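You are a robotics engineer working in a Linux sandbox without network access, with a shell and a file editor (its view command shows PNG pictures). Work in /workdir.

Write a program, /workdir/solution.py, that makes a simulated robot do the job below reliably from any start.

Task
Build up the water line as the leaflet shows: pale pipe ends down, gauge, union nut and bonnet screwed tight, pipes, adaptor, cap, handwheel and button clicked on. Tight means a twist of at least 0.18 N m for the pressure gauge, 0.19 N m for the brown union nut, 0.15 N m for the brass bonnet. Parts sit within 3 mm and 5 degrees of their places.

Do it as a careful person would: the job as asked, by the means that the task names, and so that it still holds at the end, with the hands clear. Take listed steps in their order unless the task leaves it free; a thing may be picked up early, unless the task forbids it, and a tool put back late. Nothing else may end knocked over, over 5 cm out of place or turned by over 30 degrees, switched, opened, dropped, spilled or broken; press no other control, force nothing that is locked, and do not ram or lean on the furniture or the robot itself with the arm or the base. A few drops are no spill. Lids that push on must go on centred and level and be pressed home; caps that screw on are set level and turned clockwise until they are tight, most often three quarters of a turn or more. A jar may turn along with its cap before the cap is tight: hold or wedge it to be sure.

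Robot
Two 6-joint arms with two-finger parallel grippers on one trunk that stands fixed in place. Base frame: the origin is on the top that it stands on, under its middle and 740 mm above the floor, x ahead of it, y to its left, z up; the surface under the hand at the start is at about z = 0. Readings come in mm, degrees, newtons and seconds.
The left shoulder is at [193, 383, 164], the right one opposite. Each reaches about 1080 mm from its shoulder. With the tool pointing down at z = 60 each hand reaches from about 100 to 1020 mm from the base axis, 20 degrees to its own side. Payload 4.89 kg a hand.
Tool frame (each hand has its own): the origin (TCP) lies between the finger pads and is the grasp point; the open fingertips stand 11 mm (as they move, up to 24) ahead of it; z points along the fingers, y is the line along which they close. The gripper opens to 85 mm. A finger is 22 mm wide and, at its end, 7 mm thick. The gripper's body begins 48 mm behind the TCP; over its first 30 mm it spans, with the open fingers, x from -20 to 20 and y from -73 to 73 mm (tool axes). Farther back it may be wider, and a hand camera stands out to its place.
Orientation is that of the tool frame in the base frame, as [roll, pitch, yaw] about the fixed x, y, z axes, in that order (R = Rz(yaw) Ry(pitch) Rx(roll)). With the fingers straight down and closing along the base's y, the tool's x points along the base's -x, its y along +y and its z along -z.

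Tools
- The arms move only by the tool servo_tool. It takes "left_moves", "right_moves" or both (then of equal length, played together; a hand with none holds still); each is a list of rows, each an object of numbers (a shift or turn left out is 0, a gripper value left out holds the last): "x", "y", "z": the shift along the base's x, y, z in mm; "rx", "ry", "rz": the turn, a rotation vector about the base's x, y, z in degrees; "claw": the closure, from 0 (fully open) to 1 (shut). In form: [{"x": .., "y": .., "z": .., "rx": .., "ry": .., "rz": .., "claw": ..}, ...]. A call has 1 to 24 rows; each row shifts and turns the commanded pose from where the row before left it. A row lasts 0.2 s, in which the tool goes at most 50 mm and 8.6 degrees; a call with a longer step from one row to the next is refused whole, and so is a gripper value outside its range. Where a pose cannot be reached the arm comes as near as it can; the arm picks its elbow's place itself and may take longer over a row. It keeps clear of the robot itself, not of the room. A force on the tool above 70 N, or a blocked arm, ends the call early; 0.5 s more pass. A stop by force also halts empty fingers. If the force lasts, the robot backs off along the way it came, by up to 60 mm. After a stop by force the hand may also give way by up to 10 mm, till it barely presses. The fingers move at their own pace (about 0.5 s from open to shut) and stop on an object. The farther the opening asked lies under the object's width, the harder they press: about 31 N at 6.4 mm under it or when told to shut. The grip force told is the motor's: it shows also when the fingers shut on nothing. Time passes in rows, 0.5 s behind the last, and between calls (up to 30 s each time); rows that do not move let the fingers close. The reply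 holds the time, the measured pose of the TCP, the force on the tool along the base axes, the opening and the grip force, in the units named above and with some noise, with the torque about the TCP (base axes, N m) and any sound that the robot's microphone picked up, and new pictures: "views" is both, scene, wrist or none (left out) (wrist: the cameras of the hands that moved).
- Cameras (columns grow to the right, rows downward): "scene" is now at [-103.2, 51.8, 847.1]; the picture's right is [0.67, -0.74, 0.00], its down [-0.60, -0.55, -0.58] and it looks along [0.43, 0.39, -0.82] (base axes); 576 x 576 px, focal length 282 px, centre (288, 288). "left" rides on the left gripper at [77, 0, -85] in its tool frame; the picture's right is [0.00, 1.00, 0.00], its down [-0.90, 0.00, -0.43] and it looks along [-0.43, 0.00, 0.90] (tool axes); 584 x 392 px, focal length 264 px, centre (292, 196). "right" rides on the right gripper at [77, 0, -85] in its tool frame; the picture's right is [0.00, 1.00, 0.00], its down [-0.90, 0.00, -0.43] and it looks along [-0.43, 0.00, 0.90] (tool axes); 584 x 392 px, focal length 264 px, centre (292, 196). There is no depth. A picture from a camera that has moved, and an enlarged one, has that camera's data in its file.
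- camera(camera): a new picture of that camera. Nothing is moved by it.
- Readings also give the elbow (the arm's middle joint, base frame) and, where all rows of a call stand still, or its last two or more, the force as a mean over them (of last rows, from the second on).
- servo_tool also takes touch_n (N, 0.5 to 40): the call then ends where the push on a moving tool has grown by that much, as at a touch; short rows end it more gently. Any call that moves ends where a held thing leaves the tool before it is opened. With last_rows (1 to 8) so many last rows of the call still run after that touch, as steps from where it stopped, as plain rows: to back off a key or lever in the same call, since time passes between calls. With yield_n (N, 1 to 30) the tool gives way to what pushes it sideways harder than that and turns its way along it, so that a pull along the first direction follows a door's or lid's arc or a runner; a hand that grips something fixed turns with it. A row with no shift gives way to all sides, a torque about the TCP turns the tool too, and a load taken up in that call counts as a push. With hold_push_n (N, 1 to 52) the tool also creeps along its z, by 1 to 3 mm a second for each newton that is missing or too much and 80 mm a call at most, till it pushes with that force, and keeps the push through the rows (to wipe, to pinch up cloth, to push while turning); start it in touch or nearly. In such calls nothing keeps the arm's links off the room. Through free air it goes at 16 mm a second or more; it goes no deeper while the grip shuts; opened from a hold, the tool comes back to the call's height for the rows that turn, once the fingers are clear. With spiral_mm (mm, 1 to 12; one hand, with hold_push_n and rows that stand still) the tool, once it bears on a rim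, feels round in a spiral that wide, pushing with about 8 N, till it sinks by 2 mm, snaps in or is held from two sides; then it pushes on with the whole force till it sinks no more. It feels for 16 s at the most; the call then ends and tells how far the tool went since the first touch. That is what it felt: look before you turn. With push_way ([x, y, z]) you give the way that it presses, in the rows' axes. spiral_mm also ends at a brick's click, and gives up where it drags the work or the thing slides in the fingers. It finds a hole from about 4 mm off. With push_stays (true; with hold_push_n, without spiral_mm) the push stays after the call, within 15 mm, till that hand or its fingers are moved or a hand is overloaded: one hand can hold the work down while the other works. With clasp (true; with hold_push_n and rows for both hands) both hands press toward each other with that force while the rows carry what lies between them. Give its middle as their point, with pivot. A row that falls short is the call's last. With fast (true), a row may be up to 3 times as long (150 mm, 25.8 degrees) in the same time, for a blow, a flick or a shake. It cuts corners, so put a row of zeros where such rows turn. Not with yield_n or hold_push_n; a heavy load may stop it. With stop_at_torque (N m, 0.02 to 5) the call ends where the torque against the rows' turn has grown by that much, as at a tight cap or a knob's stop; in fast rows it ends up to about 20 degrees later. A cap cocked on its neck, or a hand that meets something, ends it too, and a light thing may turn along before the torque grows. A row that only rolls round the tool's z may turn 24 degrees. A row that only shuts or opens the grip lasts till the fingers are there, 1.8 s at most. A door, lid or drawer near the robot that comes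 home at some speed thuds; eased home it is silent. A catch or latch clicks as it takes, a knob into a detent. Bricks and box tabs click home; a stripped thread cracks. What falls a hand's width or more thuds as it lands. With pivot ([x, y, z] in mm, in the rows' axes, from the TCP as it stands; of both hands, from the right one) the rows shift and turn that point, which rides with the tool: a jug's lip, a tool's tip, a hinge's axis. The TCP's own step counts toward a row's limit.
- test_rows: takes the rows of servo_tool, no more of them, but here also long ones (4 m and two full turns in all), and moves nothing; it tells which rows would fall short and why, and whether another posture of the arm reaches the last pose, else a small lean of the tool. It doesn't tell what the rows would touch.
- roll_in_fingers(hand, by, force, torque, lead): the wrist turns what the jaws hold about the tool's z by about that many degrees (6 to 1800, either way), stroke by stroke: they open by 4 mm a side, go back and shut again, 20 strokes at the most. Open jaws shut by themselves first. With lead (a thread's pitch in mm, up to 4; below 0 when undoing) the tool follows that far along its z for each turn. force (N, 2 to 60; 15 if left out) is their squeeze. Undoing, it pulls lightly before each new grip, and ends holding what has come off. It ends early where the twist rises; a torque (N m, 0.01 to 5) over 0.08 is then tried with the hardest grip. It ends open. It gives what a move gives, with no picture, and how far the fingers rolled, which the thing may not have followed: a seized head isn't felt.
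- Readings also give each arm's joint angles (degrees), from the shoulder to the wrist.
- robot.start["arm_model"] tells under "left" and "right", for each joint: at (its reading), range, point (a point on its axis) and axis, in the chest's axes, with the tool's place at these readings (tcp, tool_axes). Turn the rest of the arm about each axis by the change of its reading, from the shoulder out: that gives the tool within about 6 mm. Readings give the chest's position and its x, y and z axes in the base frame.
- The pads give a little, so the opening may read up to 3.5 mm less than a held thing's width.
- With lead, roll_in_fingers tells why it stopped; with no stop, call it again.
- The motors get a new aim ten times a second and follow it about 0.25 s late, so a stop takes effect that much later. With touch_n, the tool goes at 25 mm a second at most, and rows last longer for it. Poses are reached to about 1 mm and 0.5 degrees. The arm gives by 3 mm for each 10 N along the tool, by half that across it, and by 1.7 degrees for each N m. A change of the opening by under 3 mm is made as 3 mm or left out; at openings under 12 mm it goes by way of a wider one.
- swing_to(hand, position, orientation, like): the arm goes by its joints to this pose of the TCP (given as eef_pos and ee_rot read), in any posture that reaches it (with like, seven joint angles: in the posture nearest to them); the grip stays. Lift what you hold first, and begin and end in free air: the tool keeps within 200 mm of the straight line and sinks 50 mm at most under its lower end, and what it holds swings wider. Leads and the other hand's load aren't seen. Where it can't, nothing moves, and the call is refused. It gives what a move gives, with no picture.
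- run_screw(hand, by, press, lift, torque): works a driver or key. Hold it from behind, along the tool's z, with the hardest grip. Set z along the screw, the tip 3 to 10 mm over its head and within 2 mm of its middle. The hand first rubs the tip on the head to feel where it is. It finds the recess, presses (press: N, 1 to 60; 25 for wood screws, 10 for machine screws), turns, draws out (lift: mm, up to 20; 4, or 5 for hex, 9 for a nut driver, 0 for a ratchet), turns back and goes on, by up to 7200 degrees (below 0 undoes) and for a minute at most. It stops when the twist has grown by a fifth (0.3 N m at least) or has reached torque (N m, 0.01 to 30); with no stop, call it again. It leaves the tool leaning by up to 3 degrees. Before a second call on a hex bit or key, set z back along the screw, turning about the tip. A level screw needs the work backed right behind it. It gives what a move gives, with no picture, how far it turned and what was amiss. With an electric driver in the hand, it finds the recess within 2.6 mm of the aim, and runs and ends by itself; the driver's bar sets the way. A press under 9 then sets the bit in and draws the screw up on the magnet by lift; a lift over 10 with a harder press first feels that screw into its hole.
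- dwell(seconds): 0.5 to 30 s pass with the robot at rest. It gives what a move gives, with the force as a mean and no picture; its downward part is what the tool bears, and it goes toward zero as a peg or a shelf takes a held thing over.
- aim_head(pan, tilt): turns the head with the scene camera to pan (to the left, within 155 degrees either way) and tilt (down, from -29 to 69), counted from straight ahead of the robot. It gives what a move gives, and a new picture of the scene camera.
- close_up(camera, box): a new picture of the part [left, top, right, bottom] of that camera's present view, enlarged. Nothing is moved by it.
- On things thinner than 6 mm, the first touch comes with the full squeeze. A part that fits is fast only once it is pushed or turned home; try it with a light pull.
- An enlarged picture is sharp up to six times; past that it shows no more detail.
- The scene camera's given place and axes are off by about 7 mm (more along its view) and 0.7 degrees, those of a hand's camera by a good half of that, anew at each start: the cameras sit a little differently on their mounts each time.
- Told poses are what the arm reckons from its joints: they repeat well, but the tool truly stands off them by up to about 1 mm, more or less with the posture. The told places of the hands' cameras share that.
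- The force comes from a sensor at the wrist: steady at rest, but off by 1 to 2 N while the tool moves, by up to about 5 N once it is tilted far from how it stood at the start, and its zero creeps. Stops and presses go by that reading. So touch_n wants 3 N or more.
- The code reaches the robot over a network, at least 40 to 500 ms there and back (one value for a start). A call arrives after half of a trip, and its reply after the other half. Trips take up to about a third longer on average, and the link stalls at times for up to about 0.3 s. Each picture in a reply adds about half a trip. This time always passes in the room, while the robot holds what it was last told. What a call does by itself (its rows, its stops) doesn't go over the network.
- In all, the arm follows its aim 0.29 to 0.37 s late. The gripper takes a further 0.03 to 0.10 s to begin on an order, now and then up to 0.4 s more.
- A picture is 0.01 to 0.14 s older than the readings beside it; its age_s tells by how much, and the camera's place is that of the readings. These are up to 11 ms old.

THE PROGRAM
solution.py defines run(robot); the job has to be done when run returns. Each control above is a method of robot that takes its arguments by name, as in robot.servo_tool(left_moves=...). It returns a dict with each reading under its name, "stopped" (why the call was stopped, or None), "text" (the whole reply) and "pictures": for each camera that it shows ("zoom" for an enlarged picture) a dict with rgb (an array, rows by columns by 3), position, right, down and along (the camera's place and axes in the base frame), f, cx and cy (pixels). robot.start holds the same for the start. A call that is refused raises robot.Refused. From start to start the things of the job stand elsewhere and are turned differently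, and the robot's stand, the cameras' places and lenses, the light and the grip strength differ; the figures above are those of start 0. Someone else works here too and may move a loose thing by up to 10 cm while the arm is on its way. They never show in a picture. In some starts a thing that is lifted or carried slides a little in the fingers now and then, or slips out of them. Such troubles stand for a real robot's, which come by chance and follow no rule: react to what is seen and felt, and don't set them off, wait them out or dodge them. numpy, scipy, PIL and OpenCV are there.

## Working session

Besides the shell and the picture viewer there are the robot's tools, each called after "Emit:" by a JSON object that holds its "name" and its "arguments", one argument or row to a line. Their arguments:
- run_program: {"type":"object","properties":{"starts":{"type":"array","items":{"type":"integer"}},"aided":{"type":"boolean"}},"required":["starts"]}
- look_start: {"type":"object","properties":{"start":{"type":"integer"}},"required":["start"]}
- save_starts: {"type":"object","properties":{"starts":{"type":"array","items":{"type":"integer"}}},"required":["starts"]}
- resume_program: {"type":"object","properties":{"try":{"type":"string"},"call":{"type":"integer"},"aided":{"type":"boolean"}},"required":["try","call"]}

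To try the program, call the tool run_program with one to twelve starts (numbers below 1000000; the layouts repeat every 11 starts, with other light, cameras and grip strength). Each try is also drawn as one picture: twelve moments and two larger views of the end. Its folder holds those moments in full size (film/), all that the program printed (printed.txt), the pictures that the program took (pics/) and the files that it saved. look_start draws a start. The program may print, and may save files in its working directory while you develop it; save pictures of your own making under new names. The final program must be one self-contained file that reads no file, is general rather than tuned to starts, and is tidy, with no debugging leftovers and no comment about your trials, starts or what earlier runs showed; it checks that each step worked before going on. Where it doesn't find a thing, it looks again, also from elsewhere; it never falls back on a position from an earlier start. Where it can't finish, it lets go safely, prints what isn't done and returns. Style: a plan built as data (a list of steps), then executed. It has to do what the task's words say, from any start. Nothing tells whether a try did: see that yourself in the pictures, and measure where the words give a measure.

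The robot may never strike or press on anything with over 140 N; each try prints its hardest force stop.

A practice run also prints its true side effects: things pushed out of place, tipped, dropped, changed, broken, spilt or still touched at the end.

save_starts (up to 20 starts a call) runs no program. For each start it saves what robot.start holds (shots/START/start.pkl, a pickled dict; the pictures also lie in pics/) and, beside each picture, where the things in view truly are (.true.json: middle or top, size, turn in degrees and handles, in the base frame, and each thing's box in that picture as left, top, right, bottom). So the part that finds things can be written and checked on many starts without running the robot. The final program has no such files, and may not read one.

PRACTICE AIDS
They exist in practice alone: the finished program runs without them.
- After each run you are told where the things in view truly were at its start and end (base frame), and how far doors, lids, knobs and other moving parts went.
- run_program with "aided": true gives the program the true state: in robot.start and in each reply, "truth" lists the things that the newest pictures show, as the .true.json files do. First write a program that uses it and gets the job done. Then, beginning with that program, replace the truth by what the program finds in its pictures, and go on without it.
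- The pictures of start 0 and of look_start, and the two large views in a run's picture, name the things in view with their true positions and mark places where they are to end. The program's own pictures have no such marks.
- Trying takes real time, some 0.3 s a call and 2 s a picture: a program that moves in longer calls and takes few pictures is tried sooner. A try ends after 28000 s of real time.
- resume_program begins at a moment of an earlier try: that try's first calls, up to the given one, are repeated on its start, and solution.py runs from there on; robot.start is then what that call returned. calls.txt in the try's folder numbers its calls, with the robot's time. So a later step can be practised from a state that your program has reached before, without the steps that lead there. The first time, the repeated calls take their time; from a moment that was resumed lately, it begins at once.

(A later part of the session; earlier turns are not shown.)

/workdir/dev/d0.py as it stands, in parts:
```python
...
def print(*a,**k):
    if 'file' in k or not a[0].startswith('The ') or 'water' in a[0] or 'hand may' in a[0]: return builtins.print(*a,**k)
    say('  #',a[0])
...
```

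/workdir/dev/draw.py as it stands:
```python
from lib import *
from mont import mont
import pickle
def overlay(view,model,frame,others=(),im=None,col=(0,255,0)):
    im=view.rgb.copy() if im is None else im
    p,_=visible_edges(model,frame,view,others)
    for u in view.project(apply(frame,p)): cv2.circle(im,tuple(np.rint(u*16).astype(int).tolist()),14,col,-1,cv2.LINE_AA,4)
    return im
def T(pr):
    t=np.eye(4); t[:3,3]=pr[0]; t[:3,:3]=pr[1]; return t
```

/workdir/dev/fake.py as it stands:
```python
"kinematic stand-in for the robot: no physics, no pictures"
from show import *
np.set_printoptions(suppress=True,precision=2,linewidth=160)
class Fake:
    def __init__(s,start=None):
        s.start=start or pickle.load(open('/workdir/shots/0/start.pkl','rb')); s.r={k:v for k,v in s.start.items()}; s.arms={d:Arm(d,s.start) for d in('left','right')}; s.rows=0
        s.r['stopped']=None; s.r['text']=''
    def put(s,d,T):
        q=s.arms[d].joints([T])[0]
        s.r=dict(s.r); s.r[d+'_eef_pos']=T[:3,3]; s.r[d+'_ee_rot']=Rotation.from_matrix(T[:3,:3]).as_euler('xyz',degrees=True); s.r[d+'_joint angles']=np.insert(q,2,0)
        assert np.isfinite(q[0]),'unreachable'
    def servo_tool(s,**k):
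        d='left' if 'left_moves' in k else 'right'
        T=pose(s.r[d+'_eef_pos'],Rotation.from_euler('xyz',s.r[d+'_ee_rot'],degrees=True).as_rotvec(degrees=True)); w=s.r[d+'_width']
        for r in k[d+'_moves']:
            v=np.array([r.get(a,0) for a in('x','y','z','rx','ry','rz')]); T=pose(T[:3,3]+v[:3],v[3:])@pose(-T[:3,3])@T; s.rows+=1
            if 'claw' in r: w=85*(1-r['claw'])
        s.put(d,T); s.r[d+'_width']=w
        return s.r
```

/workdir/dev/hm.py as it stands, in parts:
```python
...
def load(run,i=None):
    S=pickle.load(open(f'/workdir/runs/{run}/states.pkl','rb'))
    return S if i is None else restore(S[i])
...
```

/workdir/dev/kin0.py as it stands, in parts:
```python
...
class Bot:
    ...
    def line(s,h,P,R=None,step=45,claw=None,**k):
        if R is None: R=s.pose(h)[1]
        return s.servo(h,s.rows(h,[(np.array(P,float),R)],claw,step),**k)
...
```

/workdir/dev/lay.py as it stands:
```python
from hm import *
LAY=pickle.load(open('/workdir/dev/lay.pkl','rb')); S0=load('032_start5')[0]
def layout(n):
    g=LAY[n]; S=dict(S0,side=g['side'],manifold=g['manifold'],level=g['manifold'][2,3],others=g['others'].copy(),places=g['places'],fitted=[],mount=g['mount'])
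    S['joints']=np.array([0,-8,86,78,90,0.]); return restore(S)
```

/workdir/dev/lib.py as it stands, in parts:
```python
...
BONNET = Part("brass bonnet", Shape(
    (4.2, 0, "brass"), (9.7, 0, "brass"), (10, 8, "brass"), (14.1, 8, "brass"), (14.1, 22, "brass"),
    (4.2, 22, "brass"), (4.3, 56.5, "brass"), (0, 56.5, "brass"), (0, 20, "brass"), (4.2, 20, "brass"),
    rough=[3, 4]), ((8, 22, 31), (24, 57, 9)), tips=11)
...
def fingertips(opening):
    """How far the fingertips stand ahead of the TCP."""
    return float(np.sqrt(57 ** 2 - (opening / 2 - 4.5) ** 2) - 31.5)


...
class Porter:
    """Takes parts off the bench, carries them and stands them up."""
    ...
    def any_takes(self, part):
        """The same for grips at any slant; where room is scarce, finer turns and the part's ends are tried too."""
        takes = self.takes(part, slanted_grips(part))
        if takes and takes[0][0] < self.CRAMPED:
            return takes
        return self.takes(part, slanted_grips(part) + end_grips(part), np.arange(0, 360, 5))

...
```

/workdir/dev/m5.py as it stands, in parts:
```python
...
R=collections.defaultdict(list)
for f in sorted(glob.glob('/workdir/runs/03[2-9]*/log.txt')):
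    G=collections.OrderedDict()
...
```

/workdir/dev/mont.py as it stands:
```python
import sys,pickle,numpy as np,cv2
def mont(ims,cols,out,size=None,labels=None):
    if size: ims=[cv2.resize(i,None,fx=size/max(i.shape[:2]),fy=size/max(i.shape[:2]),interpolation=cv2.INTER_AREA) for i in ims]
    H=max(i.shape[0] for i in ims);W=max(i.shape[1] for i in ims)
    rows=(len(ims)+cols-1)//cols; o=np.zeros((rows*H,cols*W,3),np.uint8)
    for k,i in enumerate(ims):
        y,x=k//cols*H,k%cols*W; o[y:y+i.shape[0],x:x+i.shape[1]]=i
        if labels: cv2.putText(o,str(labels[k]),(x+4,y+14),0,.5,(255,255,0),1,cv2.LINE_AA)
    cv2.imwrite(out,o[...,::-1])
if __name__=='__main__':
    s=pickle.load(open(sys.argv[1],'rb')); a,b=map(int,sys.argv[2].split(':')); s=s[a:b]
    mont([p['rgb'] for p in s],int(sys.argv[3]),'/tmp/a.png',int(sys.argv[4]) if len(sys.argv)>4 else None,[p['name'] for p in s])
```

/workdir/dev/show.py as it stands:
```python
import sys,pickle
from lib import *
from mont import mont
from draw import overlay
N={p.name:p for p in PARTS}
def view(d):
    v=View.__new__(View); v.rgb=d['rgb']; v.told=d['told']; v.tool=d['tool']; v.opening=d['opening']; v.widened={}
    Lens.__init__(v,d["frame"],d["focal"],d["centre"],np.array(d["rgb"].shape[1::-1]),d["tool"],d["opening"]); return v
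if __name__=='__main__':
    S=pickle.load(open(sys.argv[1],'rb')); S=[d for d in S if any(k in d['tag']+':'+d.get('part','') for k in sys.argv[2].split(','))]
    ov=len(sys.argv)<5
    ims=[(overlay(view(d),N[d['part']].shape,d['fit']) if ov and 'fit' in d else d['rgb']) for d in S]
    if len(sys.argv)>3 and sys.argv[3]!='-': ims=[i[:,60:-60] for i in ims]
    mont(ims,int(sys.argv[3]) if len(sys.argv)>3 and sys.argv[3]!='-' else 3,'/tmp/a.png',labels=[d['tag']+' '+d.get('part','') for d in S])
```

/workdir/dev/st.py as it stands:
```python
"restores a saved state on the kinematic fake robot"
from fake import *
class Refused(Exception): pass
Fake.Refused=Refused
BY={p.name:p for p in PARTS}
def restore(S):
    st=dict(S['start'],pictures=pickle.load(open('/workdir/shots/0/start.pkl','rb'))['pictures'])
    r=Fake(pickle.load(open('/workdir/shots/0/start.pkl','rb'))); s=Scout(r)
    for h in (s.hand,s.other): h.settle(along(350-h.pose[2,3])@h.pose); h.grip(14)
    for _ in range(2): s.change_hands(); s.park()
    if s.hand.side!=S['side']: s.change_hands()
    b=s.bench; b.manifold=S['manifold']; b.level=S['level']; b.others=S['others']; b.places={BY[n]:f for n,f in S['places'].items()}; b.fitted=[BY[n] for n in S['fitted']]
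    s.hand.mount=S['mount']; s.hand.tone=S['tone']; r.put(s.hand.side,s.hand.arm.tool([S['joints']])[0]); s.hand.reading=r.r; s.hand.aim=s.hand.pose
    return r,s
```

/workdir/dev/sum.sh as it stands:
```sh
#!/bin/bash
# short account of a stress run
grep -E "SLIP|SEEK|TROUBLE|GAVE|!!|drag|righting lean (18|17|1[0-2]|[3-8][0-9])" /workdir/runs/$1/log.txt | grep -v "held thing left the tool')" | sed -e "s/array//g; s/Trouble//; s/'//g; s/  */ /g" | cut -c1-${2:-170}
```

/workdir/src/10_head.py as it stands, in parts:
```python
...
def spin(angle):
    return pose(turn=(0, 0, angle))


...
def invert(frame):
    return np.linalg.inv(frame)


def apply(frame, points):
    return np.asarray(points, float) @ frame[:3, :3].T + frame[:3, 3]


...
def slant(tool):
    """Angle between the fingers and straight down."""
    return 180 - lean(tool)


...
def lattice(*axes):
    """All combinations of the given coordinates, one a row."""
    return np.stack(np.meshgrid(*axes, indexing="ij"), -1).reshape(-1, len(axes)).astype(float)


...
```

```bash
cd /workdir; tail -3 runs/038_start44/moves.txt | cut -c1-420; cd dev; for s in 42 45 47; do echo == $s; cat ../runs/038_start$s/printed.txt; ./sum.sh 038_start$s 150 | grep -v "heard: thud\]"; done
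```

```text
72 103.7 l 15 [-10.8, -33.2, -61.6, 27.4, -28.0, 85.3]   -> [286.2, 343.6, 161.7] P  F [1.5, 0.0, -0.7] M 0.06 w 14.0 0.1  
76 109.3 l 20 [-10.0, 27.5, 32.5, -23.5, -23.6, 87.8]   -> [275.8, 371.4, 194.0] P  F [0.4, -0.4, -0.2] M 0.01 w 14.0 0.0  
80 111.2 l 24 [20.1, 7.6, 3.0, 20.4, -1.7, -142.2]   -> [276.8, 371.2, 194.0] P  F [0.8, -0.5, -0.1] M 0.02 w 14.0 0.1  ["left hand out of reach, approached as far as the arm can: row 2 (row 2: the arm would meet the robot's body; short by 0.0 mm and 4.0 degrees)"]
== 42
243 TROUBLE (the fingers missed the brass jumper) call 119 [logged, fit, bring, fetch, stand, take]
327 SEEK brass jumper [(([402., 414., 7.]), 104, np.float64(0.65))] TRUE ([402.0, 412.0, 6.0], 105, [-10.0, 22.0])
365 drag [ 18.38 -18.38 0. ] slant 0
380 righting lean 104 -> 35 drop 0 rest 0 w 6
394 !! 196 [stopped in row 1 (left hand): the held thing left the tool; the commanded pose is now the measured one]
474 SEEK brass jumper [(([432., 412., 7.]), 104, np.float64(0.8))] TRUE ([432.0, 411.0, 6.0], 105, [-10.0, 22.0])
474 righting lean 104 -> 35 drop 0 rest 0 w 18
644 SLIP flip black union gasket
716 SEEK black union gasket [(([280., 117., 6.]), 180, 0.85)] TRUE ([280.0, 116.0, 6.0], 180, [0.0, 11.0])
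716 righting lean 180 -> 80 drop 0 rest 0 w 24
839 !! 418 ["left hand out of reach, approached as far as the arm can: row 10 (row 10: the arm would meet the robots body; short by 1.0 mm and 4.0 deg
839 TROUBLE Shortfall(the arm fell short of its way) call 418 [logged, fit, bring, fetch, fetch, stand, take, measure, close_views, visit, go, travel,
912 SEEK long brown pipe [(([102., 612., 13.]), 90, 0.83)] TRUE ([102.0, 611.0, 13.0], 90, [0.0, 25.0])
957 !! 484 ["left hand out of reach, approached as far as the arm can: row 4 (row 4: the arm would meet the robots body; short by 1.0 mm and 4.0 degre
957 TROUBLE Shortfall(the arm fell short of its way) call 484 [logged, fit, bring, fetch, fetch, stand, take, measure, close_views, visit, go, travel,
1033 SEEK long brown pipe [(([101., 612., 13.]), 90, 0.8)] TRUE ([102.0, 611.0, 13.0], 90, [0.0, 25.0])
1162 TROUBLE (the fingers missed the brass bonnet) call 592 [logged, fit, bring, fetch, fetch, stand, take]
1236 SEEK brass bonnet [(([276., 310., 15.]), 90, np.float64(0.41))] TRUE ([277.0, 309.0, 13.0], 90, [0.0, 27.0])
1303 TROUBLE (the fingers met something at the brass bonnet) call 665 [logged, fit, bring, fetch, fetch, stand, take]
1381 SEEK brass bonnet [(([276., 310., 15.]), 90, np.float64(0.43))] TRUE ([277.0, 309.0, 13.0], 90, [0.0, 27.0])
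1431 TROUBLE (the fingers missed the brass bonnet) call 735 [logged, fit, bring, fetch, fetch, stand, take]
1649 SEEK brass bonnet [(([264., 289., 15.]), 90, np.float64(0.29))] TRUE ([276.0, 303.0, 13.0], 90, [0.0, 27.0])
1705 TROUBLE (the fingers missed the brass bonnet) call 898 [logged, fit, bring, fetch, fetch, stand, take]
1931 SEEK brass bonnet [(([265., 284., 15.]), 90, np.float64(0.28))] TRUE ([276.0, 300.0, 13.0], 90, [0.0, 27.0])
2224 SLIP flip brown union tail
2299 SEEK brown union tail [(([70., 8., 19.]), 95, 0.74)] TRUE ([71.0, 7.0, 18.0], 95, [-10.0, 45.0])
2579 SLIP flip chrome cover dome
2650 SEEK chrome cover dome [(([172., 56., 12.]), 180, 0.72)] TRUE ([173.0, 55.0, 12.0], 180, [0.0, 23.0])
2650 righting lean 180 -> 55 drop 14 rest 0 w 52
2716 TROUBLE (the chrome cover dome is not where it was) call 1401 [logged, fit, bring, fetch, fetch, stand, take, measure]
2799 SEEK chrome cover dome [(([238., 96., 12.]), 180, np.float64(0.76))] TRUE ([239.0, 94.0, 12.0], 180, [0.0, 23.0])
2799 righting lean 180 -> 55 drop 14 rest 0 w 52
2897 TROUBLE (the chrome cover dome is not where it was) call 1490 [logged, fit, bring, fetch, fetch, take, measure]
2996 SEEK chrome cover dome [(([222., 78., 12.]), 0, np.float64(0.6))] TRUE ([221.0, 78.0, 12.0], 0, [0.0, 23.0])
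3130 SLIP flip brown union nut
3217 SEEK brown union nut [(([261., 679., 12.]), 180, 0.83)] TRUE ([260.0, 677.0, 12.0], 180, [0.0, 23.0])
3217 righting lean 180 -> 90 drop 0 rest 90 w 53
3633 SLIP flip pressure gauge
3707 SEEK pressure gauge [(([452., 348., 24.]), 180, 0.8)] TRUE ([451.0, 348.0, 23.0], 180, [0.0, 46.0])
3707 righting lean 180 -> 88 drop 0 rest 88 w 52
3765 righting lean 88 -> 0 drop 0 rest 0 w 52
4139 SLIP flip red handwheel
4143 !! 2057 ["left hand out of reach, approached as far as the arm can: row 4 (row 4: the arm would meet the robots body; short by 7.0 mm and 0.0 deg
4223 SEEK red handwheel [(([102., 18., 12.]), 0, 0.88)] TRUE ([104.0, 18.0, 11.0], 0, [0.0, 22.0])
4448 SLIP flip blue index button
4507 SEEK blue index button [(([140., 171., 8.]), 0, 0.89)] TRUE ([140.0, 170.0, 7.0], 180, [0.0, 14.0])
4522 righting lean 180 -> 105 drop 0 rest 89 w 17
4557 righting lean 89 -> 10 drop 0 rest 0 w 17
4671 SLIP flip white test cap
4743 SEEK white test cap [(([150., 136., 13.]), 180, 0.73)] TRUE ([152.0, 136.0, 13.0], 180, [0.0, 26.0])
4743 righting lean 180 -> 90 drop 0 rest 90 w 32
== 45
189 SLIP brass jumper over tcp [ 339. -368. 145.]
277 SEEK brass jumper [(([ 429., -428., 15.]), 0, 0.81)] TRUE ([429.0, -430.0, 15.0], 0, [0.0, 29.0])
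383 !! 209 ["right hand out of reach, approached as far as the arm can: row 2 (row 2: the arm would meet the robots body; short by 9.0 mm and 0.0 degr
388 SLIP black union gasket travel tcp [ 405. -496. 121.]
464 SEEK black union gasket [(([ 390., -480., 6.]), 0, 0.82)] TRUE ([391.0, -482.0, 6.0], 0, [0.0, 11.0])
557 SLIP long brown pipe travel tcp [ 441. -207. 102.]
634 SEEK long brown pipe [(([ 434., -267., 13.]), 90, 0.81)] TRUE ([435.0, -272.0, 13.0], 90, [-4.0, 29.0])
826 SLIP brass bonnet lift tcp [ 202. -122. 84.]
889 SEEK brass bonnet [(([ 201., -121., 28.]), 0, 0.89)] TRUE ([203.0, -121.0, 29.0], 0, [0.0, 57.0])
1086 SLIP brown union tail lift tcp [ 209. -273. 57.]
1090 !! 572 [stopped in row 1 (right hand): the held thing left the tool; the commanded pose is now the measured one]
1157 SEEK brown union tail [(([ 202., -274., 18.]), 0, 0.82)] TRUE ([204.0, -274.0, 18.0], 0, [0.0, 35.0])
1267 TROUBLE (the fingers missed the blue adaptor) call 674 [logged, fit, bring, fetch, stand, take]
1334 SEEK blue adaptor [(([371., 38., 17.]), 90, np.float64(0.88))] TRUE ([374.0, 37.0, 17.0], 90, [-5.0, 39.0])
1442 SLIP blue adaptor over tcp [ 339. -179. 202.]
1502 SLIP chrome cover dome travel tcp [ 408. -435. 133.]
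1560 SEEK chrome cover dome [(([ 409., -446., 12.]), 0, 0.61)] TRUE ([410.0, -447.0, 12.0], 0, [0.0, 23.0])
1684 SLIP brown union nut lift tcp [ 311. -490. 87.]
1760 SEEK brown union nut [(([ 310., -484., 12.]), 0, 0.87)] TRUE ([312.0, -485.0, 12.0], 0, [0.0, 23.0])
2039 SLIP orange strainer washer lift tcp [275. 1. 76.]
2108 SEEK orange strainer washer [(([274., -2., 8.]), 71, 0.61)] TRUE ([277.0, -2.0, 7.0], 70, [-4.0, 19.0])
2108 righting lean 71 -> 10 drop 0 rest 0 w 18
2224 SLIP pressure gauge lift tcp [279. -65. 98.]
2303 SEEK pressure gauge [(([286., 22., 23.]), 180, 0.81)] TRUE ([288.0, 22.0, 23.0], 180, [0.0, 46.0])
2303 righting lean 180 -> 88 drop 0 rest 88 w 52
2353 righting lean 88 -> 0 drop 0 rest 0 w 52
2657 SLIP red handwheel travel tcp [ 317. -547. 100.]
2722 SEEK red handwheel [(([ 304., -562., 11.]), 0, 0.92)] TRUE ([306.0, -564.0, 11.0], 0, [0.0, 22.0])
2874 SLIP short brown pipe over tcp [ 339. -274. 195.]
2932 SLIP blue index button travel tcp [ 386. -387. 182.]
3002 SEEK blue index button [(([ 472., -370., 7.]), 0, 0.91)] TRUE ([474.0, -372.0, 7.0], 180, [0.0, 14.0])
3014 righting lean 180 -> 105 drop 0 rest 89 w 17
3054 righting lean 89 -> 10 drop 0 rest 0 w 17
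3183 SLIP white test cap over tcp [ 338. -274. 200.]
== 47
162 SLIP brass jumper travel tcp [341. 329. 176.]
228 SEEK brass jumper [(([276., 289., 7.]), 104, 0.75)] TRUE ([273.0, 292.0, 6.0], 105, [-8.0, 20.0])
266 drag [-18.38 -18.38 0. ] slant 0
280 righting lean 104 -> 35 drop 0 rest 0 w 6
302 drag [-22.52 -13. 0. ] slant 20
318 righting lean 104 -> 35 drop 0 rest 0 w 6
409 SLIP black union gasket travel tcp [282. 608. 120.]
472 SEEK black union gasket [(([265., 548., 6.]), 0, 0.88)] TRUE ([263.0, 549.0, 6.0], 0, [0.0, 11.0])
630 SLIP long brown pipe over tcp [341. 518. 207.]
721 SEEK long brown pipe [(([489., 614., 13.]), 90, 0.75)] TRUE ([486.0, 615.0, 13.0], 90, [-4.0, 29.0])
907 SLIP brass bonnet over tcp [341. 328. 159.]
1076 SLIP brown union tail travel tcp [254. 501. 71.]
1142 SEEK brown union tail [(([264., 476., 18.]), 0, 0.8)] TRUE ([263.0, 479.0, 18.0], 0, [0.0, 35.0])
1316 !! 683 [heard: thud, thud]
1316 SLIP blue adaptor travel tcp [340. 528. 225.]
1404 SEEK blue adaptor [(([196., 694., 17.]), 90, 0.63)] TRUE ([193.0, 697.0, 18.0], 110, [-10.0, 46.0])
1449 righting lean 110 -> 10 drop 0 rest 0 w 34
1562 SLIP chrome cover dome travel tcp [368. 272. 166.]
1624 SEEK chrome cover dome [(([285., 186., 12.]), 180, 0.78)] TRUE ([283.0, 189.0, 12.0], 180, [0.0, 23.0])
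1624 righting lean 180 -> 55 drop 14 rest 0 w 52
1724 TROUBLE (the chrome cover dome is not where it was) call 890 [logged, fit, bring, fetch, take, measure]
1809 SEEK chrome cover dome [(([120., 29., 12.]), 180, np.float64(0.79))] TRUE ([119.0, 32.0, 12.0], 180, [0.0, 23.0])
1809 righting lean 180 -> 55 drop 14 rest 0 w 52
1941 SLIP brown union nut travel tcp [377. 428. 170.]
2009 SEEK brown union nut [(([472., 452., 12.]), 180, 0.84)] TRUE ([471.0, 453.0, 12.0], 180, [0.0, 23.0])
2009 righting lean 180 -> 90 drop 0 rest 90 w 53
2269 righting lean 71 -> 5 drop 0 rest 0 w 18
2277 righting lean 71 -> 5 drop 0 rest 0 w 18
2329 SLIP orange strainer washer over tcp [341. 518. 233.]
2351 TROUBLE (the fingers missed the orange strainer washer) call 1204 [logged, fit, bring, fetch, take]
2431 SLIP pressure gauge travel tcp [356. 646. 172.]
2505 SEEK pressure gauge [(([312., 604., 23.]), 180, 0.68)] TRUE ([311.0, 607.0, 23.0], 180, [0.0, 46.0])
2505 righting lean 180 -> 88 drop 0 rest 88 w 52
2563 righting lean 88 -> 0 drop 0 rest 0 w 52
2888 SLIP red handwheel travel tcp [387. 259. 109.]
2946 SEEK red handwheel [(([441., 222., 24.]), 91, 0.71)] TRUE ([440.0, 225.0, 22.0], 90, [-9.0, 52.0])
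3148 SLIP short brown pipe lift tcp [242. 632. 115.]
3209 SEEK short brown pipe [(([243., 629., 26.]), 0, 0.67)] TRUE ([242.0, 632.0, 26.0], 0, [0.0, 52.0])
3311 SLIP blue index button lift tcp [171. 180. 71.]
3370 SEEK blue index button [(([179., 143., 7.]), 180, 0.9)] TRUE ([178.0, 146.0, 7.0], 180, [0.0, 14.0])
3370 righting lean 180 -> 105 drop 0 rest 89 w 17
3412 righting lean 89 -> 10 drop 0 rest 0 w 17
3508 SLIP white test cap over tcp [342. 424. 216.]
```

```bash
cd /workdir/runs/038_start42; awk '$1>=1100 && $1<=2060' log.txt | grep -vE "chart|missing" | cut -c1-190 | head -50; awk '($1>=586 && $1<=594)||($1>=662 && $1<=666)||($1>=733 && $1<=736)' moves.txt | cut -c1-200
```

```text
1107   take True slant 0 w 24.9 40.5
1113   in_hand long brown pipe sup 0.81 d [-0.1 -0.  -0.5] lean 0.2 | err [-0.  0.] foot 130.0 tilt 0
1113   receiver port sup 0.91 d [0.2 0.3 0. ] lean 0.0
1124   in at 53.7 (meets 53.5) snaps 0
1130   # The long brown pipe has clicked on.
1130   snaps 1
1140   on_line long brown pipe sup 0.75 d [-0.1  0.1 -0.4] lean 0.6 | err [0. 1.] foot 52.0 tilt 0
1140   # The long brown pipe sits within 0.6 mm and 0.6 degrees.
1140 STEP brass bonnet call 584
1140  stand brass bonnet
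1140   righting lean 90 -> 5 drop 0 rest 0 w 9
1154   make_out brass bonnet sup 0.72 d [-1.4 -1.4  0. ] lean 90.0 | err [-0.  1.] foot -1.0 tilt 91
1154   make_out brass bonnet sup 0.72 d [ 0.5 -0.6  0. ] lean 90.0 | err [-0.  1.] foot -1.0 tilt 91
1162 TROUBLE Trouble('the fingers missed the brass bonnet') call 592 ['logged', 'fit', 'bring', 'fetch', 'fetch', 'stand', 'take']
1236   SEEK brass bonnet [(array([276., 310.,  15.]), 90, np.float64(0.41))] TRUE ([277.0, 309.0, 13.0], 90, [0.0, 27.0])
1236 STEP brass bonnet call 653
1236  stand brass bonnet
1236   righting lean 90 -> 5 drop 0 rest 0 w 9
1276   make_out brass bonnet sup 0.63 d [-0.3 -1.   0. ] lean 90.0 | err [-0.  1.] foot 0.0 tilt 90
1276   make_out brass bonnet sup 0.62 d [0.5 0.8 0. ] lean 90.0 | err [-0.  2.] foot 0.0 tilt 90
1281   make_out brass bonnet sup 0.74 d [-0.2 -0.9  0. ] lean 90.0 | err [-1.  1.] foot 0.0 tilt 90
1281   make_out brass bonnet sup 0.75 d [-0.2 -0.1  0. ] lean 90.0 | err [-1.  1.] foot 0.0 tilt 90
1281   take False slant 1 w 20.7 0.1
1281  stand brass bonnet
1281   righting lean 90 -> 5 drop 0 rest 0 w 9
1289   make_out brass bonnet sup 0.61 d [0.3 0.8 0. ] lean 90.0 | err [-0.  2.] foot 0.0 tilt 90
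1289   make_out brass bonnet sup 0.62 d [0.4 1.3 0. ] lean 90.0 | err [-0.  2.] foot 0.0 tilt 90
1294   make_out brass bonnet sup 0.76 d [ 0.  -0.8  0. ] lean 90.0 | err [-1.  1.] foot 0.0 tilt 90
1294   make_out brass bonnet sup 0.76 d [ 0. -0.  0.] lean 90.0 | err [-1.  1.] foot 0.0 tilt 90
1303 TROUBLE Trouble('the fingers met something at the brass bonnet') call 665 ['logged', 'fit', 'bring', 'fetch', 'fetch', 'stand', 'take']
1381   SEEK brass bonnet [(array([276., 310.,  15.]), 90, np.float64(0.43))] TRUE ([277.0, 309.0, 13.0], 90, [0.0, 27.0])
1381 STEP brass bonnet call 727
1381  stand brass bonnet
1381   righting lean 90 -> 5 drop 0 rest 0 w 9
1414   make_out brass bonnet sup 0.64 d [0.  0.1 0. ] lean 90.0 | err [-0.  1.] foot 0.0 tilt 90
1414   make_out brass bonnet sup 0.64 d [0.9 0.1 0. ] lean 90.0 | err [-0.  1.] foot 0.0 tilt 90
1420   make_out brass bonnet sup 0.75 d [ 0.3 -0.8  0. ] lean 90.0 | err [-1.  1.] foot 0.0 tilt 90
1420   make_out brass bonnet sup 0.75 d [ 0.3 -0.1  0. ] lean 90.0 | err [-1.  1.] foot 0.0 tilt 90
1431 TROUBLE Trouble('the fingers missed the brass bonnet') call 735 ['logged', 'fit', 'bring', 'fetch', 'fetch', 'stand', 'take']
1649   SEEK brass bonnet [(array([264., 289.,  15.]), 90, np.float64(0.29))] TRUE ([276.0, 303.0, 13.0], 90, [0.0, 27.0])
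1671   on_line brass bonnet sup 0.45 d [-0.1 -1.7 10. ] lean 2.4 | err [64. 26.] foot 0.0 tilt 90
1671   on_line brass bonnet sup 0.49 d [ -5.1   2.4 -10.8] lean 21.5 | err [59. 30.] foot 0.0 tilt 90
1671 STEP brass bonnet call 888
1671  stand brass bonnet
1671   righting lean 90 -> 90 drop 0 rest 90 w 9
1685   make_out brass bonnet sup 0.70 d [0.1 0.8 0. ] lean 90.0 | err [1. 2.] foot 0.0 tilt 90
1685   make_out brass bonnet sup 0.54 d [ 0.  -0.3  0. ] lean 180.0 | err [  1. -14.] foot 0.0 tilt 90
1685   make_out brass bonnet sup 0.52 d [-2.4 -2.7  0. ] lean 0.0 | err [  0. -16.] foot 0.0 tilt 90
1685   make_out brass bonnet sup 0.38 d [0.6 3.4 0. ] lean 90.0 | err [-12. -11.] foot 0.0 tilt 90
1685   take False slant 15 w 20.7 0.1
586 1152.1 l 24 [-66.6, -78.8, -58.0, -74.3, 33.7, -134.7]   -> [276.1, 395.6, 102.3] P  F [-3.4, 0.8, 0.3] M 0.21 w 21.3 0.0  
587 1154.0 l 5 [4.3, -13.3, 0.3, -8.9, -9.4, -16.2]   -> [280.2, 382.0, 103.0] P  F [-3.3, 0.6, -0.1] M 0.23 w 21.3 0.1  
589 1155.8 l 1 [0, 0, 0, 0, 0, 0] 21.0  -> [280.2, 382.0, 103.0] P  F [-3.2, 0.6, -0.2] M 0.23 w 21.3 0.0  
590 1157.2 l 3 [0.3, -4.6, -10.3, 0.1, 0.3, -0.8]   -> [280.1, 377.3, 92.2] P  F [-3.5, 0.4, 0.3] M 0.26 w 21.3 0.0  
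591 1160.8 l 14 [-6.3, -26.0, -58.6, -0.2, -0.1, -0.3]  {'touch_n': 7} -> [274.4, 351.9, 34.1] P  F [-3.8, 0.6, 0.7] M 0.24 w 21.3 0.0  
592 1162.2 l 1 [0, 0, 0, 0, 0, 0] 0.0  -> [274.4, 351.9, 34.1] P  F [-3.3, 0.3, 0.3] M 0.23 w 0.0 30.5  
593 1163.2 l 1 [0.0, 0.0, 0.0, 0.0, 0.0, 0.0]   -> [274.4, 351.9, 34.1] P  F [-3.2, 0.4, 0.3] M 0.23 w 0.0 31.0  
594 1164.5 l 1 [0, 0, 0, 0, 0, 0] 6.0  -> [274.4, 351.9, 34.1] P  F [-3.4, 0.4, 0.5] M 0.24 w 5.9 0.1  
662 1294.0 l 15 [-7.6, -65.9, -6.0, 31.4, 9.1, 76.5]   -> [274.7, 306.9, 94.8] P  F [-0.7, 0.2, 0.5] M 0.04 w 20.7 0.0  
664 1299.0 l 16 [7.1, 61.5, -3.3, -31.2, -8.9, -76.7]   -> [282.6, 369.1, 90.9] P  F [-2.8, 0.1, 0.5] M 0.2 w 20.7 0.1  
665 1302.8 l 14 [-7.7, -26.8, -58.6, 0.1, 0.1, -0.3]  {'touch_n': 7} -> [274.2, 341.3, 32.8] P  F [-4.6, -0.1, 1.4] M 0.2 w 20.7 0.0 STOP 
666 1303.8 l 1 [0.0, 0.0, 0.0, 0.0, 0.0, 0.0]   -> [274.2, 341.3, 32.8] P  F [-4.5, 0.3, 1.7] M 0.2 w 20.7 0.0  
733 1426.0 l 22 [5.1, 72.5, -2.6, -13.6, 24.6, 97.7]   -> [280.6, 379.1, 91.9] P  F [-3.0, -0.2, 0.6] M 0.22 w 20.7 0.1  
734 1429.9 l 15 [-7.3, -25.8, -59.6, 0.0, 0.2, 0.1]  {'touch_n': 7} -> [273.4, 354.1, 31.5] P  F [-3.1, 0.4, 0.7] M 0.24 w 20.7 0.0  
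735 1431.1 l 1 [0, 0, 0, 0, 0, 0] 0.0  -> [273.3, 354.0, 31.5] P  F [-3.1, 0.4, 0.4] M 0.24 w 0.0 32.7  
736 1432.1 l 1 [0.0, 0.0, 0.0, 0.0, 0.0, 0.0]   -> [273.3, 354.0, 31.5] P  F [-2.9, 0.0, 0.5] M 0.22 w 0.0 32.8  
```

```bash
cd /workdir/dev; cat > q.py <<'E'
from st import *
from show import view,overlay,mont
np.set_printoptions(suppress=True,precision=1,linewidth=200)
run='038_start42'; ST=pickle.load(open(f'/workdir/runs/{run}/states.pkl','rb')); S=[s for s in ST if s['call']==584][0]
SH=[d for d in pickle.load(open(f'/workdir/runs/{run}/shots.pkl','rb')) if d['part']=='brass bonnet' and 1150<d['clock']<1300]
F=SH[1]['fit']; print('ends',apply(F,[[0,0,0],[0,0,56.5]]))
r,s=restore(S); p=Porter(s); s.bench.places[BONNET]=F
T=p.any_takes(BONNET); print(len(T))
for c,g,t in T[:12]+T[20:200:20]:
    tool=F@spin(t)@g.frame; tip=fingertips(g.width); line=lattice([0],[0],np.arange(0,57,.5)); ct=apply(invert(g.frame),line)
    held=line[(np.abs(ct[:,0])<9.5)&(ct[:,2]<tip-2)&(ct[:,2]>tip-30),2]
    print('%.0f own %.0f w %.0f'%(c,g.cost,g.width),tool[:3,3],'slant %.0f'%slant(tool),'held',held[[0,-1]] if len(held) else None)
ims=[overlay(view(dict(d,rgb=cv2.imdecode(d['rgb'],1))),BONNET.shape,d['fit'])[:,90:-90] for d in (SH[1],SH[5])]; mont(ims,2,'/tmp/a.png',labels=['']*2)
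E
python3 q.py; grep -h -A4 "STEP brass bonnet" ../runs/03[2-7]*/log.txt | grep -E "righting" | awk '{print $NF}' | sort | uniq -c; grep -c "fingers missed\|fingers met" ../runs/03[2-8]*/log.txt | tr '\n' ' ' | sed 's/..\/runs\///g; s/\/log.txt//g'
```

```text
ends [[279.8 286.7  15. ]
 [271.8 342.6  15. ]]
603
77 own 63 w 9 [264.4 317.5  33.8] slant 47 held [37.5 42.5]
80 own 69 w 9 [268.2 326.5  36.7] slant 33 held [43.5 49. ]
81 own 69 w 9 [268.2 326.5  36.7] slant 33 held [43.5 49. ]
81 own 68 w 9 [269.5 321.   34.8] slant 47 held [42.5 48. ]
81 own 68 w 9 [267.8 320.7  34.2] slant 48 held [42.5 48. ]
81 own 69 w 9 [268.8 323.7  35.9] slant 40 held [43. 48.]
81 own 68 w 9 [269.5 321.   34.8] slant 47 held [42.5 48. ]
81 own 69 w 9 [267.  323.4  35.4] slant 42 held [43. 48.]
82 own 69 w 9 [265.3 323.2  34.6] slant 44 held [43. 48.]
82 own 69 w 9 [268.8 323.7  35.9] slant 40 held [43. 48.]
82 own 69 w 9 [267.  323.4  35.4] slant 42 held [43. 48.]
82 own 53 w 9 [268.1 319.6  34.1] slant 36 held [35.5 46. ]
87 own 74 w 9 [266.3 328.9  35.4] slant 42 held [48.5 53.5]
92 own 64 w 9 [269.  321.1  36.7] slant 33 held [38. 43.]
94 own 30 w 9 [274.2 326.   30.2] slant 22 held [36. 56.]
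97 own 33 w 9 [274.  327.   34.8] slant 15 held [36.5 55.5]
99 own 68 w 9 [266.2 320.5  33.5] slant 50 held [42.5 48. ]
102 own 39 w 9 [273.4 331.4  30.2] slant 22 held [41.5 56.5]
104 own 39 w 9 [273.4 331.4  30.2] slant 22 held [41.5 56.5]
105 own 40 w 9 [271.5 324.9  31. ] slant 39 held [40. 56.]
106 own 76 w 9 [269.7 334.4  33.3] slant 39 held [51.5 56.5]
     15 31
      6 9
032_start0:0 032_start1:0 032_start5:1 032_start8:1 033_start0:0 033_start5:0 033_start8:0 034_start13:0 034_start14:0 034_start15:0 034_start17:1 035_start10:0 035_start2:0 035_start7:1 035_start9:0 036_start24:0 036_start28:0 036_start30:0 036_start32:0 037_start33:0 037_start34:1 037_start39:1 037_start41:0 038_start42:5 038_start44:0 038_start45:1 038_start47:1 
```

View /tmp/a.png

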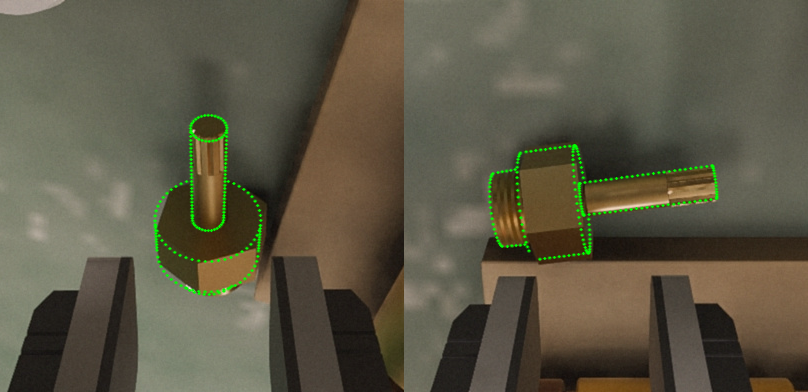

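```bash
cd /workdir/dev; cat dry.py; cat drop.py; cat fitself2.py | head -60
```

```text
"whole job on the kinematic fake with perfect perception; dry.py first last (numbers >= 11: random layouts)"
from lay import *
import time,traceback
from scipy.spatial import cKDTree
def randomise(s,seed):
    b=s.bench; rng=np.random.default_rng(seed); side=np.sign(b.manifold[1,3])
    E=np.array([apply(f,BY[k].shape.middle)[:2]-[0,g['manifold'][1,3]] for g in LAY.values() for k,f in g['places'].items()])
    old=b.places; b.places={}
    for p in sorted(PARTS,key=lambda p:-p.shape.reach):
        rest=p.shape.settles[round(lean(old[p]))]; H=cv2.dilate(b.heights(),disc_kernel(6))
        while True:
            c=E[rng.integers(len(E))]*[1,rng.choice([-1,1])]+rng.normal(0,25,2)+[0,b.manifold[1,3]]
            f=sites([[*c,b.level,rng.uniform(0,360)]])[0]@p.shape.resting(rest); sk=apply(f,p.skin[::7])
            if 60<c[0]<580 and norm(c-s.hand.arm.shoulder[:2])>116 and norm(sk[:,:2]-s.hand.arm.shoulder[:2]).min()>95 and H[b.index(sk)].max()<8 and all(norm(c-apply(q,k.shape.middle)[:2])>p.shape.radius+k.shape.radius+14 for k,q in b.places.items()): break
        b.places[p]=f
OUT=[]
Hand.look=lambda *a:None; Hand.holds=lambda *a:True; Scout.measure=lambda *a:None; Scout.in_hand=lambda s,p,h,w:h
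Scout.receiver=lambda s,g,h:(s.bench.port(g) if g in PORTS else s.bench.places[g])[:2,3]
def on_line(s,part,guess,*b,headings=(90, -90, 120, -120, 60, -60, 0, 30, -30, 150, -150)):
    m=apply(guess,part.shape.middle); v=[s.visit(m,sl,190,h) for sl,h in ((30,(0,30,-30,60,-60,150,-150)),(60,headings))]
    if not all(v): OUT.append(f'view{v}:{part.name}')
    return guess,1.0
Scout.on_line=on_line
def approach(s):
    b=s.bench; m=(b.cells[...,0]<500); b.others=np.where(m,np.minimum(b.others,80),b.others)
Scout.chart_approach=approach
_take=Porter.take
def take(s,part,grip,turn):
    s.hand.robot.least=grip.width; r=_take(s,part,grip,turn); OUT.append('.'); return r
Porter.take=take
_drag=Porter.drag
def drag(s,part): s.hand.robot.least=0; _drag(s,part); OUT.append('d')
Porter.drag=drag
_grip=Hand.grip
Hand.grip=lambda s,o:_grip(s,max(o,getattr(s.robot,'least',0)) if o!=14 else o)
def wind(s,step,limit,twist=None):
    room=next((t for t in s.stretches(step,along(-max(0,s.height-step.seat))@s.hand.pose) if 0 in t),[0]); span=min(120,room[-1]-room[0])
    if span<120: OUT.append(f'span{span}:{step.part.name}')
    s.porter.let_go(); s.bench.places[step.part]=s.seat(step)
    if span<30: raise Trouble('no room to turn')
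Fitter.wind=wind
Fitter.click=lambda s,step:s.porter.let_go()
def report(trouble): raise RuntimeError(f'{trouble} {[f.name for f in traceback.extract_tb(sys.exc_info()[2])]}')
import lib
def again(n,action):
    try: return action(0)
    except Trouble as t: report(t)
lib.again=again; lib.print=lambda *a:None
def job(n):
    r,s=layout(n%11); OUT.clear(); t=time.time()
    if n>=11: randomise(s,n)
    f=Fitter(s)
    try: f.make_room(PLAN)
    except RuntimeError as e: OUT.append(f'\n   FAIL early {e}\n')
    OUT.append('|')
    for step in PLAN:
        try: f.persist(step,f.fit)
        except (RuntimeError,Trouble) as e:
            OUT.append(f'\n   FAIL {e}\n'); f.porter.part=None; s.bench.places[step.part]=f.seat(step); s.bench.fitted.append(step.part)
            r.put(s.hand.side,s.hand.arm.tool([[0,-8,86,78,90,0.]])[0]); s.hand.reading=r.r; s.hand.aim=s.hand.pose
    print(n,'%.0fs'%(time.time()-t),r.rows,''.join(o if len(o)==1 else f' {o} ' for o in OUT),flush=True)
if __name__=='__main__':
    for n in (range(int(sys.argv[1]),int(sys.argv[2])+1) if len(sys.argv)>2 else map(int,sys.argv[1].split(','))): job(n)
"offline: parts dropped at random places and rests; can they be fetched? drop.py first last"
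from dry import *
def case(n):
    rng=np.random.default_rng(n); r,s=layout(n%11); b=s.bench; f=Fitter(s); k=rng.integers(len(PLAN)); step=PLAN[k]; p=step.part
    for st in PLAN[:k]: b.places[st.part]=f.seat(st); b.fitted.append(st.part)
    src=apply(b.places.pop(p),p.shape.middle)[:2]; H=b.heights(); basin=p.shape.settles[::3]
    while True:
        rest=rng.choice(basin[:-1]); a=rng.choice([0,1,1,rng.uniform()]); c=src+(b.port(step.port)[:2,3]-src)*a+rng.normal(0,30,2); way=unit(rng.normal(size=2)); head=rng.uniform(0,360)
        def at(c): return sites([[*b.ground(c[None])[0],head]])[0]@p.shape.resting(rest)
        def free(c): 
            sk=apply(at(c),p.skin[::5]); return (H[b.index(sk)]<=sk[:,2]-b.level+.6).all()
        if not free(c): continue
        for _ in range(int(rng.exponential(50))):
            if not free(c+way): break
            c=c+way
        break
    b.places[p]=at(c); OUT.clear(); t=time.time(); loc=apply(invert(b.manifold),[*c,0])[:2].round()
    return r,s,f,step,f'{n} {p.name} rest {rest} at {c.round()} local {loc} board {b.on_board(c)}'
if __name__=='__main__':
  for n in (range(int(sys.argv[1]),int(sys.argv[2])+1) if len(sys.argv)>2 else map(int,sys.argv[1].split(','))):
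    r,s,f,step,txt=case(n); t=time.time()
    try: f.porter.fetch(step.part); res='ok'
    except Trouble as e: res=f'FAIL {e} {[x.name for x in traceback.extract_tb(e.__traceback__)][2:]}'
    print(txt,''.join(OUT),'%.0fs'%(time.time()-t),res,flush=True)
exec(open('dev/fitself.py').read().split('def table')[0])
P0=dict(ga=-120,gb=-20,gr=45,wa=-290,wb=-150,wr=45,cx=80,cy=0,cz=-95,cr=30,ky=35,kw=.4,kz=-50,kr=20,fy=5,fz=5,fr=12,bx=-45,bz=-125,br=20,w2a=-20,w2b=100,w2r=55,base=90,bh=164,shn=146,shr=85,upn=138,upr=85,upa=0,fr_=60,fn=7,fend=0,tx=-30,ty=0,tr=100,th=450,er=60,ea=-20,tx2=-30,ty2=0,tz0=0)
K=list(P0)
def table(Q,x):
    p=dict(zip(K,x)); f=frames(Q); T=lambda pts:np.stack([f['P']+a*f['tx']+b*f['ty']+c*f['tz'] for a,b,c in pts],1); w=Q[:,6:7]/2
    mov={'wrist':(T([(0,0,z) for z in np.linspace(p['wa'],p['wb'],6)]),p['wr']),'body':(T([(0,0,z) for z in np.linspace(p['ga'],p['gb'],6)]),p['gr']),'cam':(T([(p['cx'],y,p['cz']) for y in(-p['cy'],p['cy'])]),p['cr']),'box':(T([(p['bx'],0,p['bz'])]),p['br']),
      'fing':(np.stack([f['P']+s*(w+p['fy'])*f['ty']+z*f['tz'] for s in(-1,1) for z in(p['fz'],)],1),p['fr']),
      'knuck':(np.stack([f['P']+s*(w*p['kw']+p['ky'])*f['ty']+p['kz']*f['tz'] for s in(-1,1)],1),p['kr']),
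      'w2':(np.stack([f['W']+134*f['n']+k*f['e'] for k in np.linspace(p['w2a'],p['w2b'],4)],1),p['w2r'])}
    u=(f['E']-f['S'])/425; v=(f['W']-f['E'])/392
    st={'base':(f['S']*0,f['S']*p['bh']/164,p['base']),'sh':(f['S'],f['S']+p['shn']*f['n'],p['shr']),'up':(f['S']+p['upn']*f['n']+p['upa']*u,f['E']+p['upn']*f['n'],p['upr']),'fore':(f['E']+7*f['n'],f['W']+7*f['n'],p['fr_'])}
    names=[];o=[]
    st['trunk']=(f['S']*0+[p['tx']-60,420+p['ty'],p['tz0']],f['S']*0+[p['tx2']-60,420+p['ty2'],p['th']],p['tr']); mov['elbow']=(np.stack([f['E']+k*f['n'] for k in (p['ea'],60,138)],1),p['er'])
    for a,(X,r1) in mov.items():
        for b,(A,Bb,r2) in st.items():
            if a=='box' or a=='elbow' and b!='trunk' or b=='fore' and a in('w2','wrist','body'): continue
            names.append(a+'-'+b); o.append(seg(X,A,Bb)-r1-r2)
    return names,np.array(o).T
x0=np.array(list(P0.values()),float); sc=np.array([.02 if k=='kw' else 6 if k in('th','tx2','ty2','tz0') else 3 if k in('tx','tr') else 1 for k in K])
def res(x): return np.r_[table(B,x)[1].min(1),np.minimum(0,table(F,x)[1].min(1)),(x-x0)/sc*.05]
rng=np.random.default_rng(0); best=None
for i in range(24):
    r=least_squares(res,np.clip((x0 if best is None or i%2 else best.x)+rng.normal(size=len(K))*sc*(10 if i else 0),x0-39*sc,x0+39*sc),bounds=(x0-40*sc,x0+40*sc),loss='soft_l1',f_scale=2,x_scale=sc,max_nfev=60)
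    if best is None or r.cost<best.cost: best=r
    print(round(r.cost),end=' ')
x=best.x; print({k:round(float(v),1) for k,v in zip(K,x)})
n,t=table(B,x); 
for k in np.unique(t.argmin(1)):
    v=t.min(1)[t.argmin(1)==k]; print(n[k],len(v),np.round(np.percentile(v,[0,10,50,90,100]),1))
print(np.round(np.percentile(table(F,x)[1].min(1),[0,1,5,50]),1))
i=np.argsort(-t.min(1))[:12]; print(np.c_[B[i],t.min(1)[i]].round(0))
```

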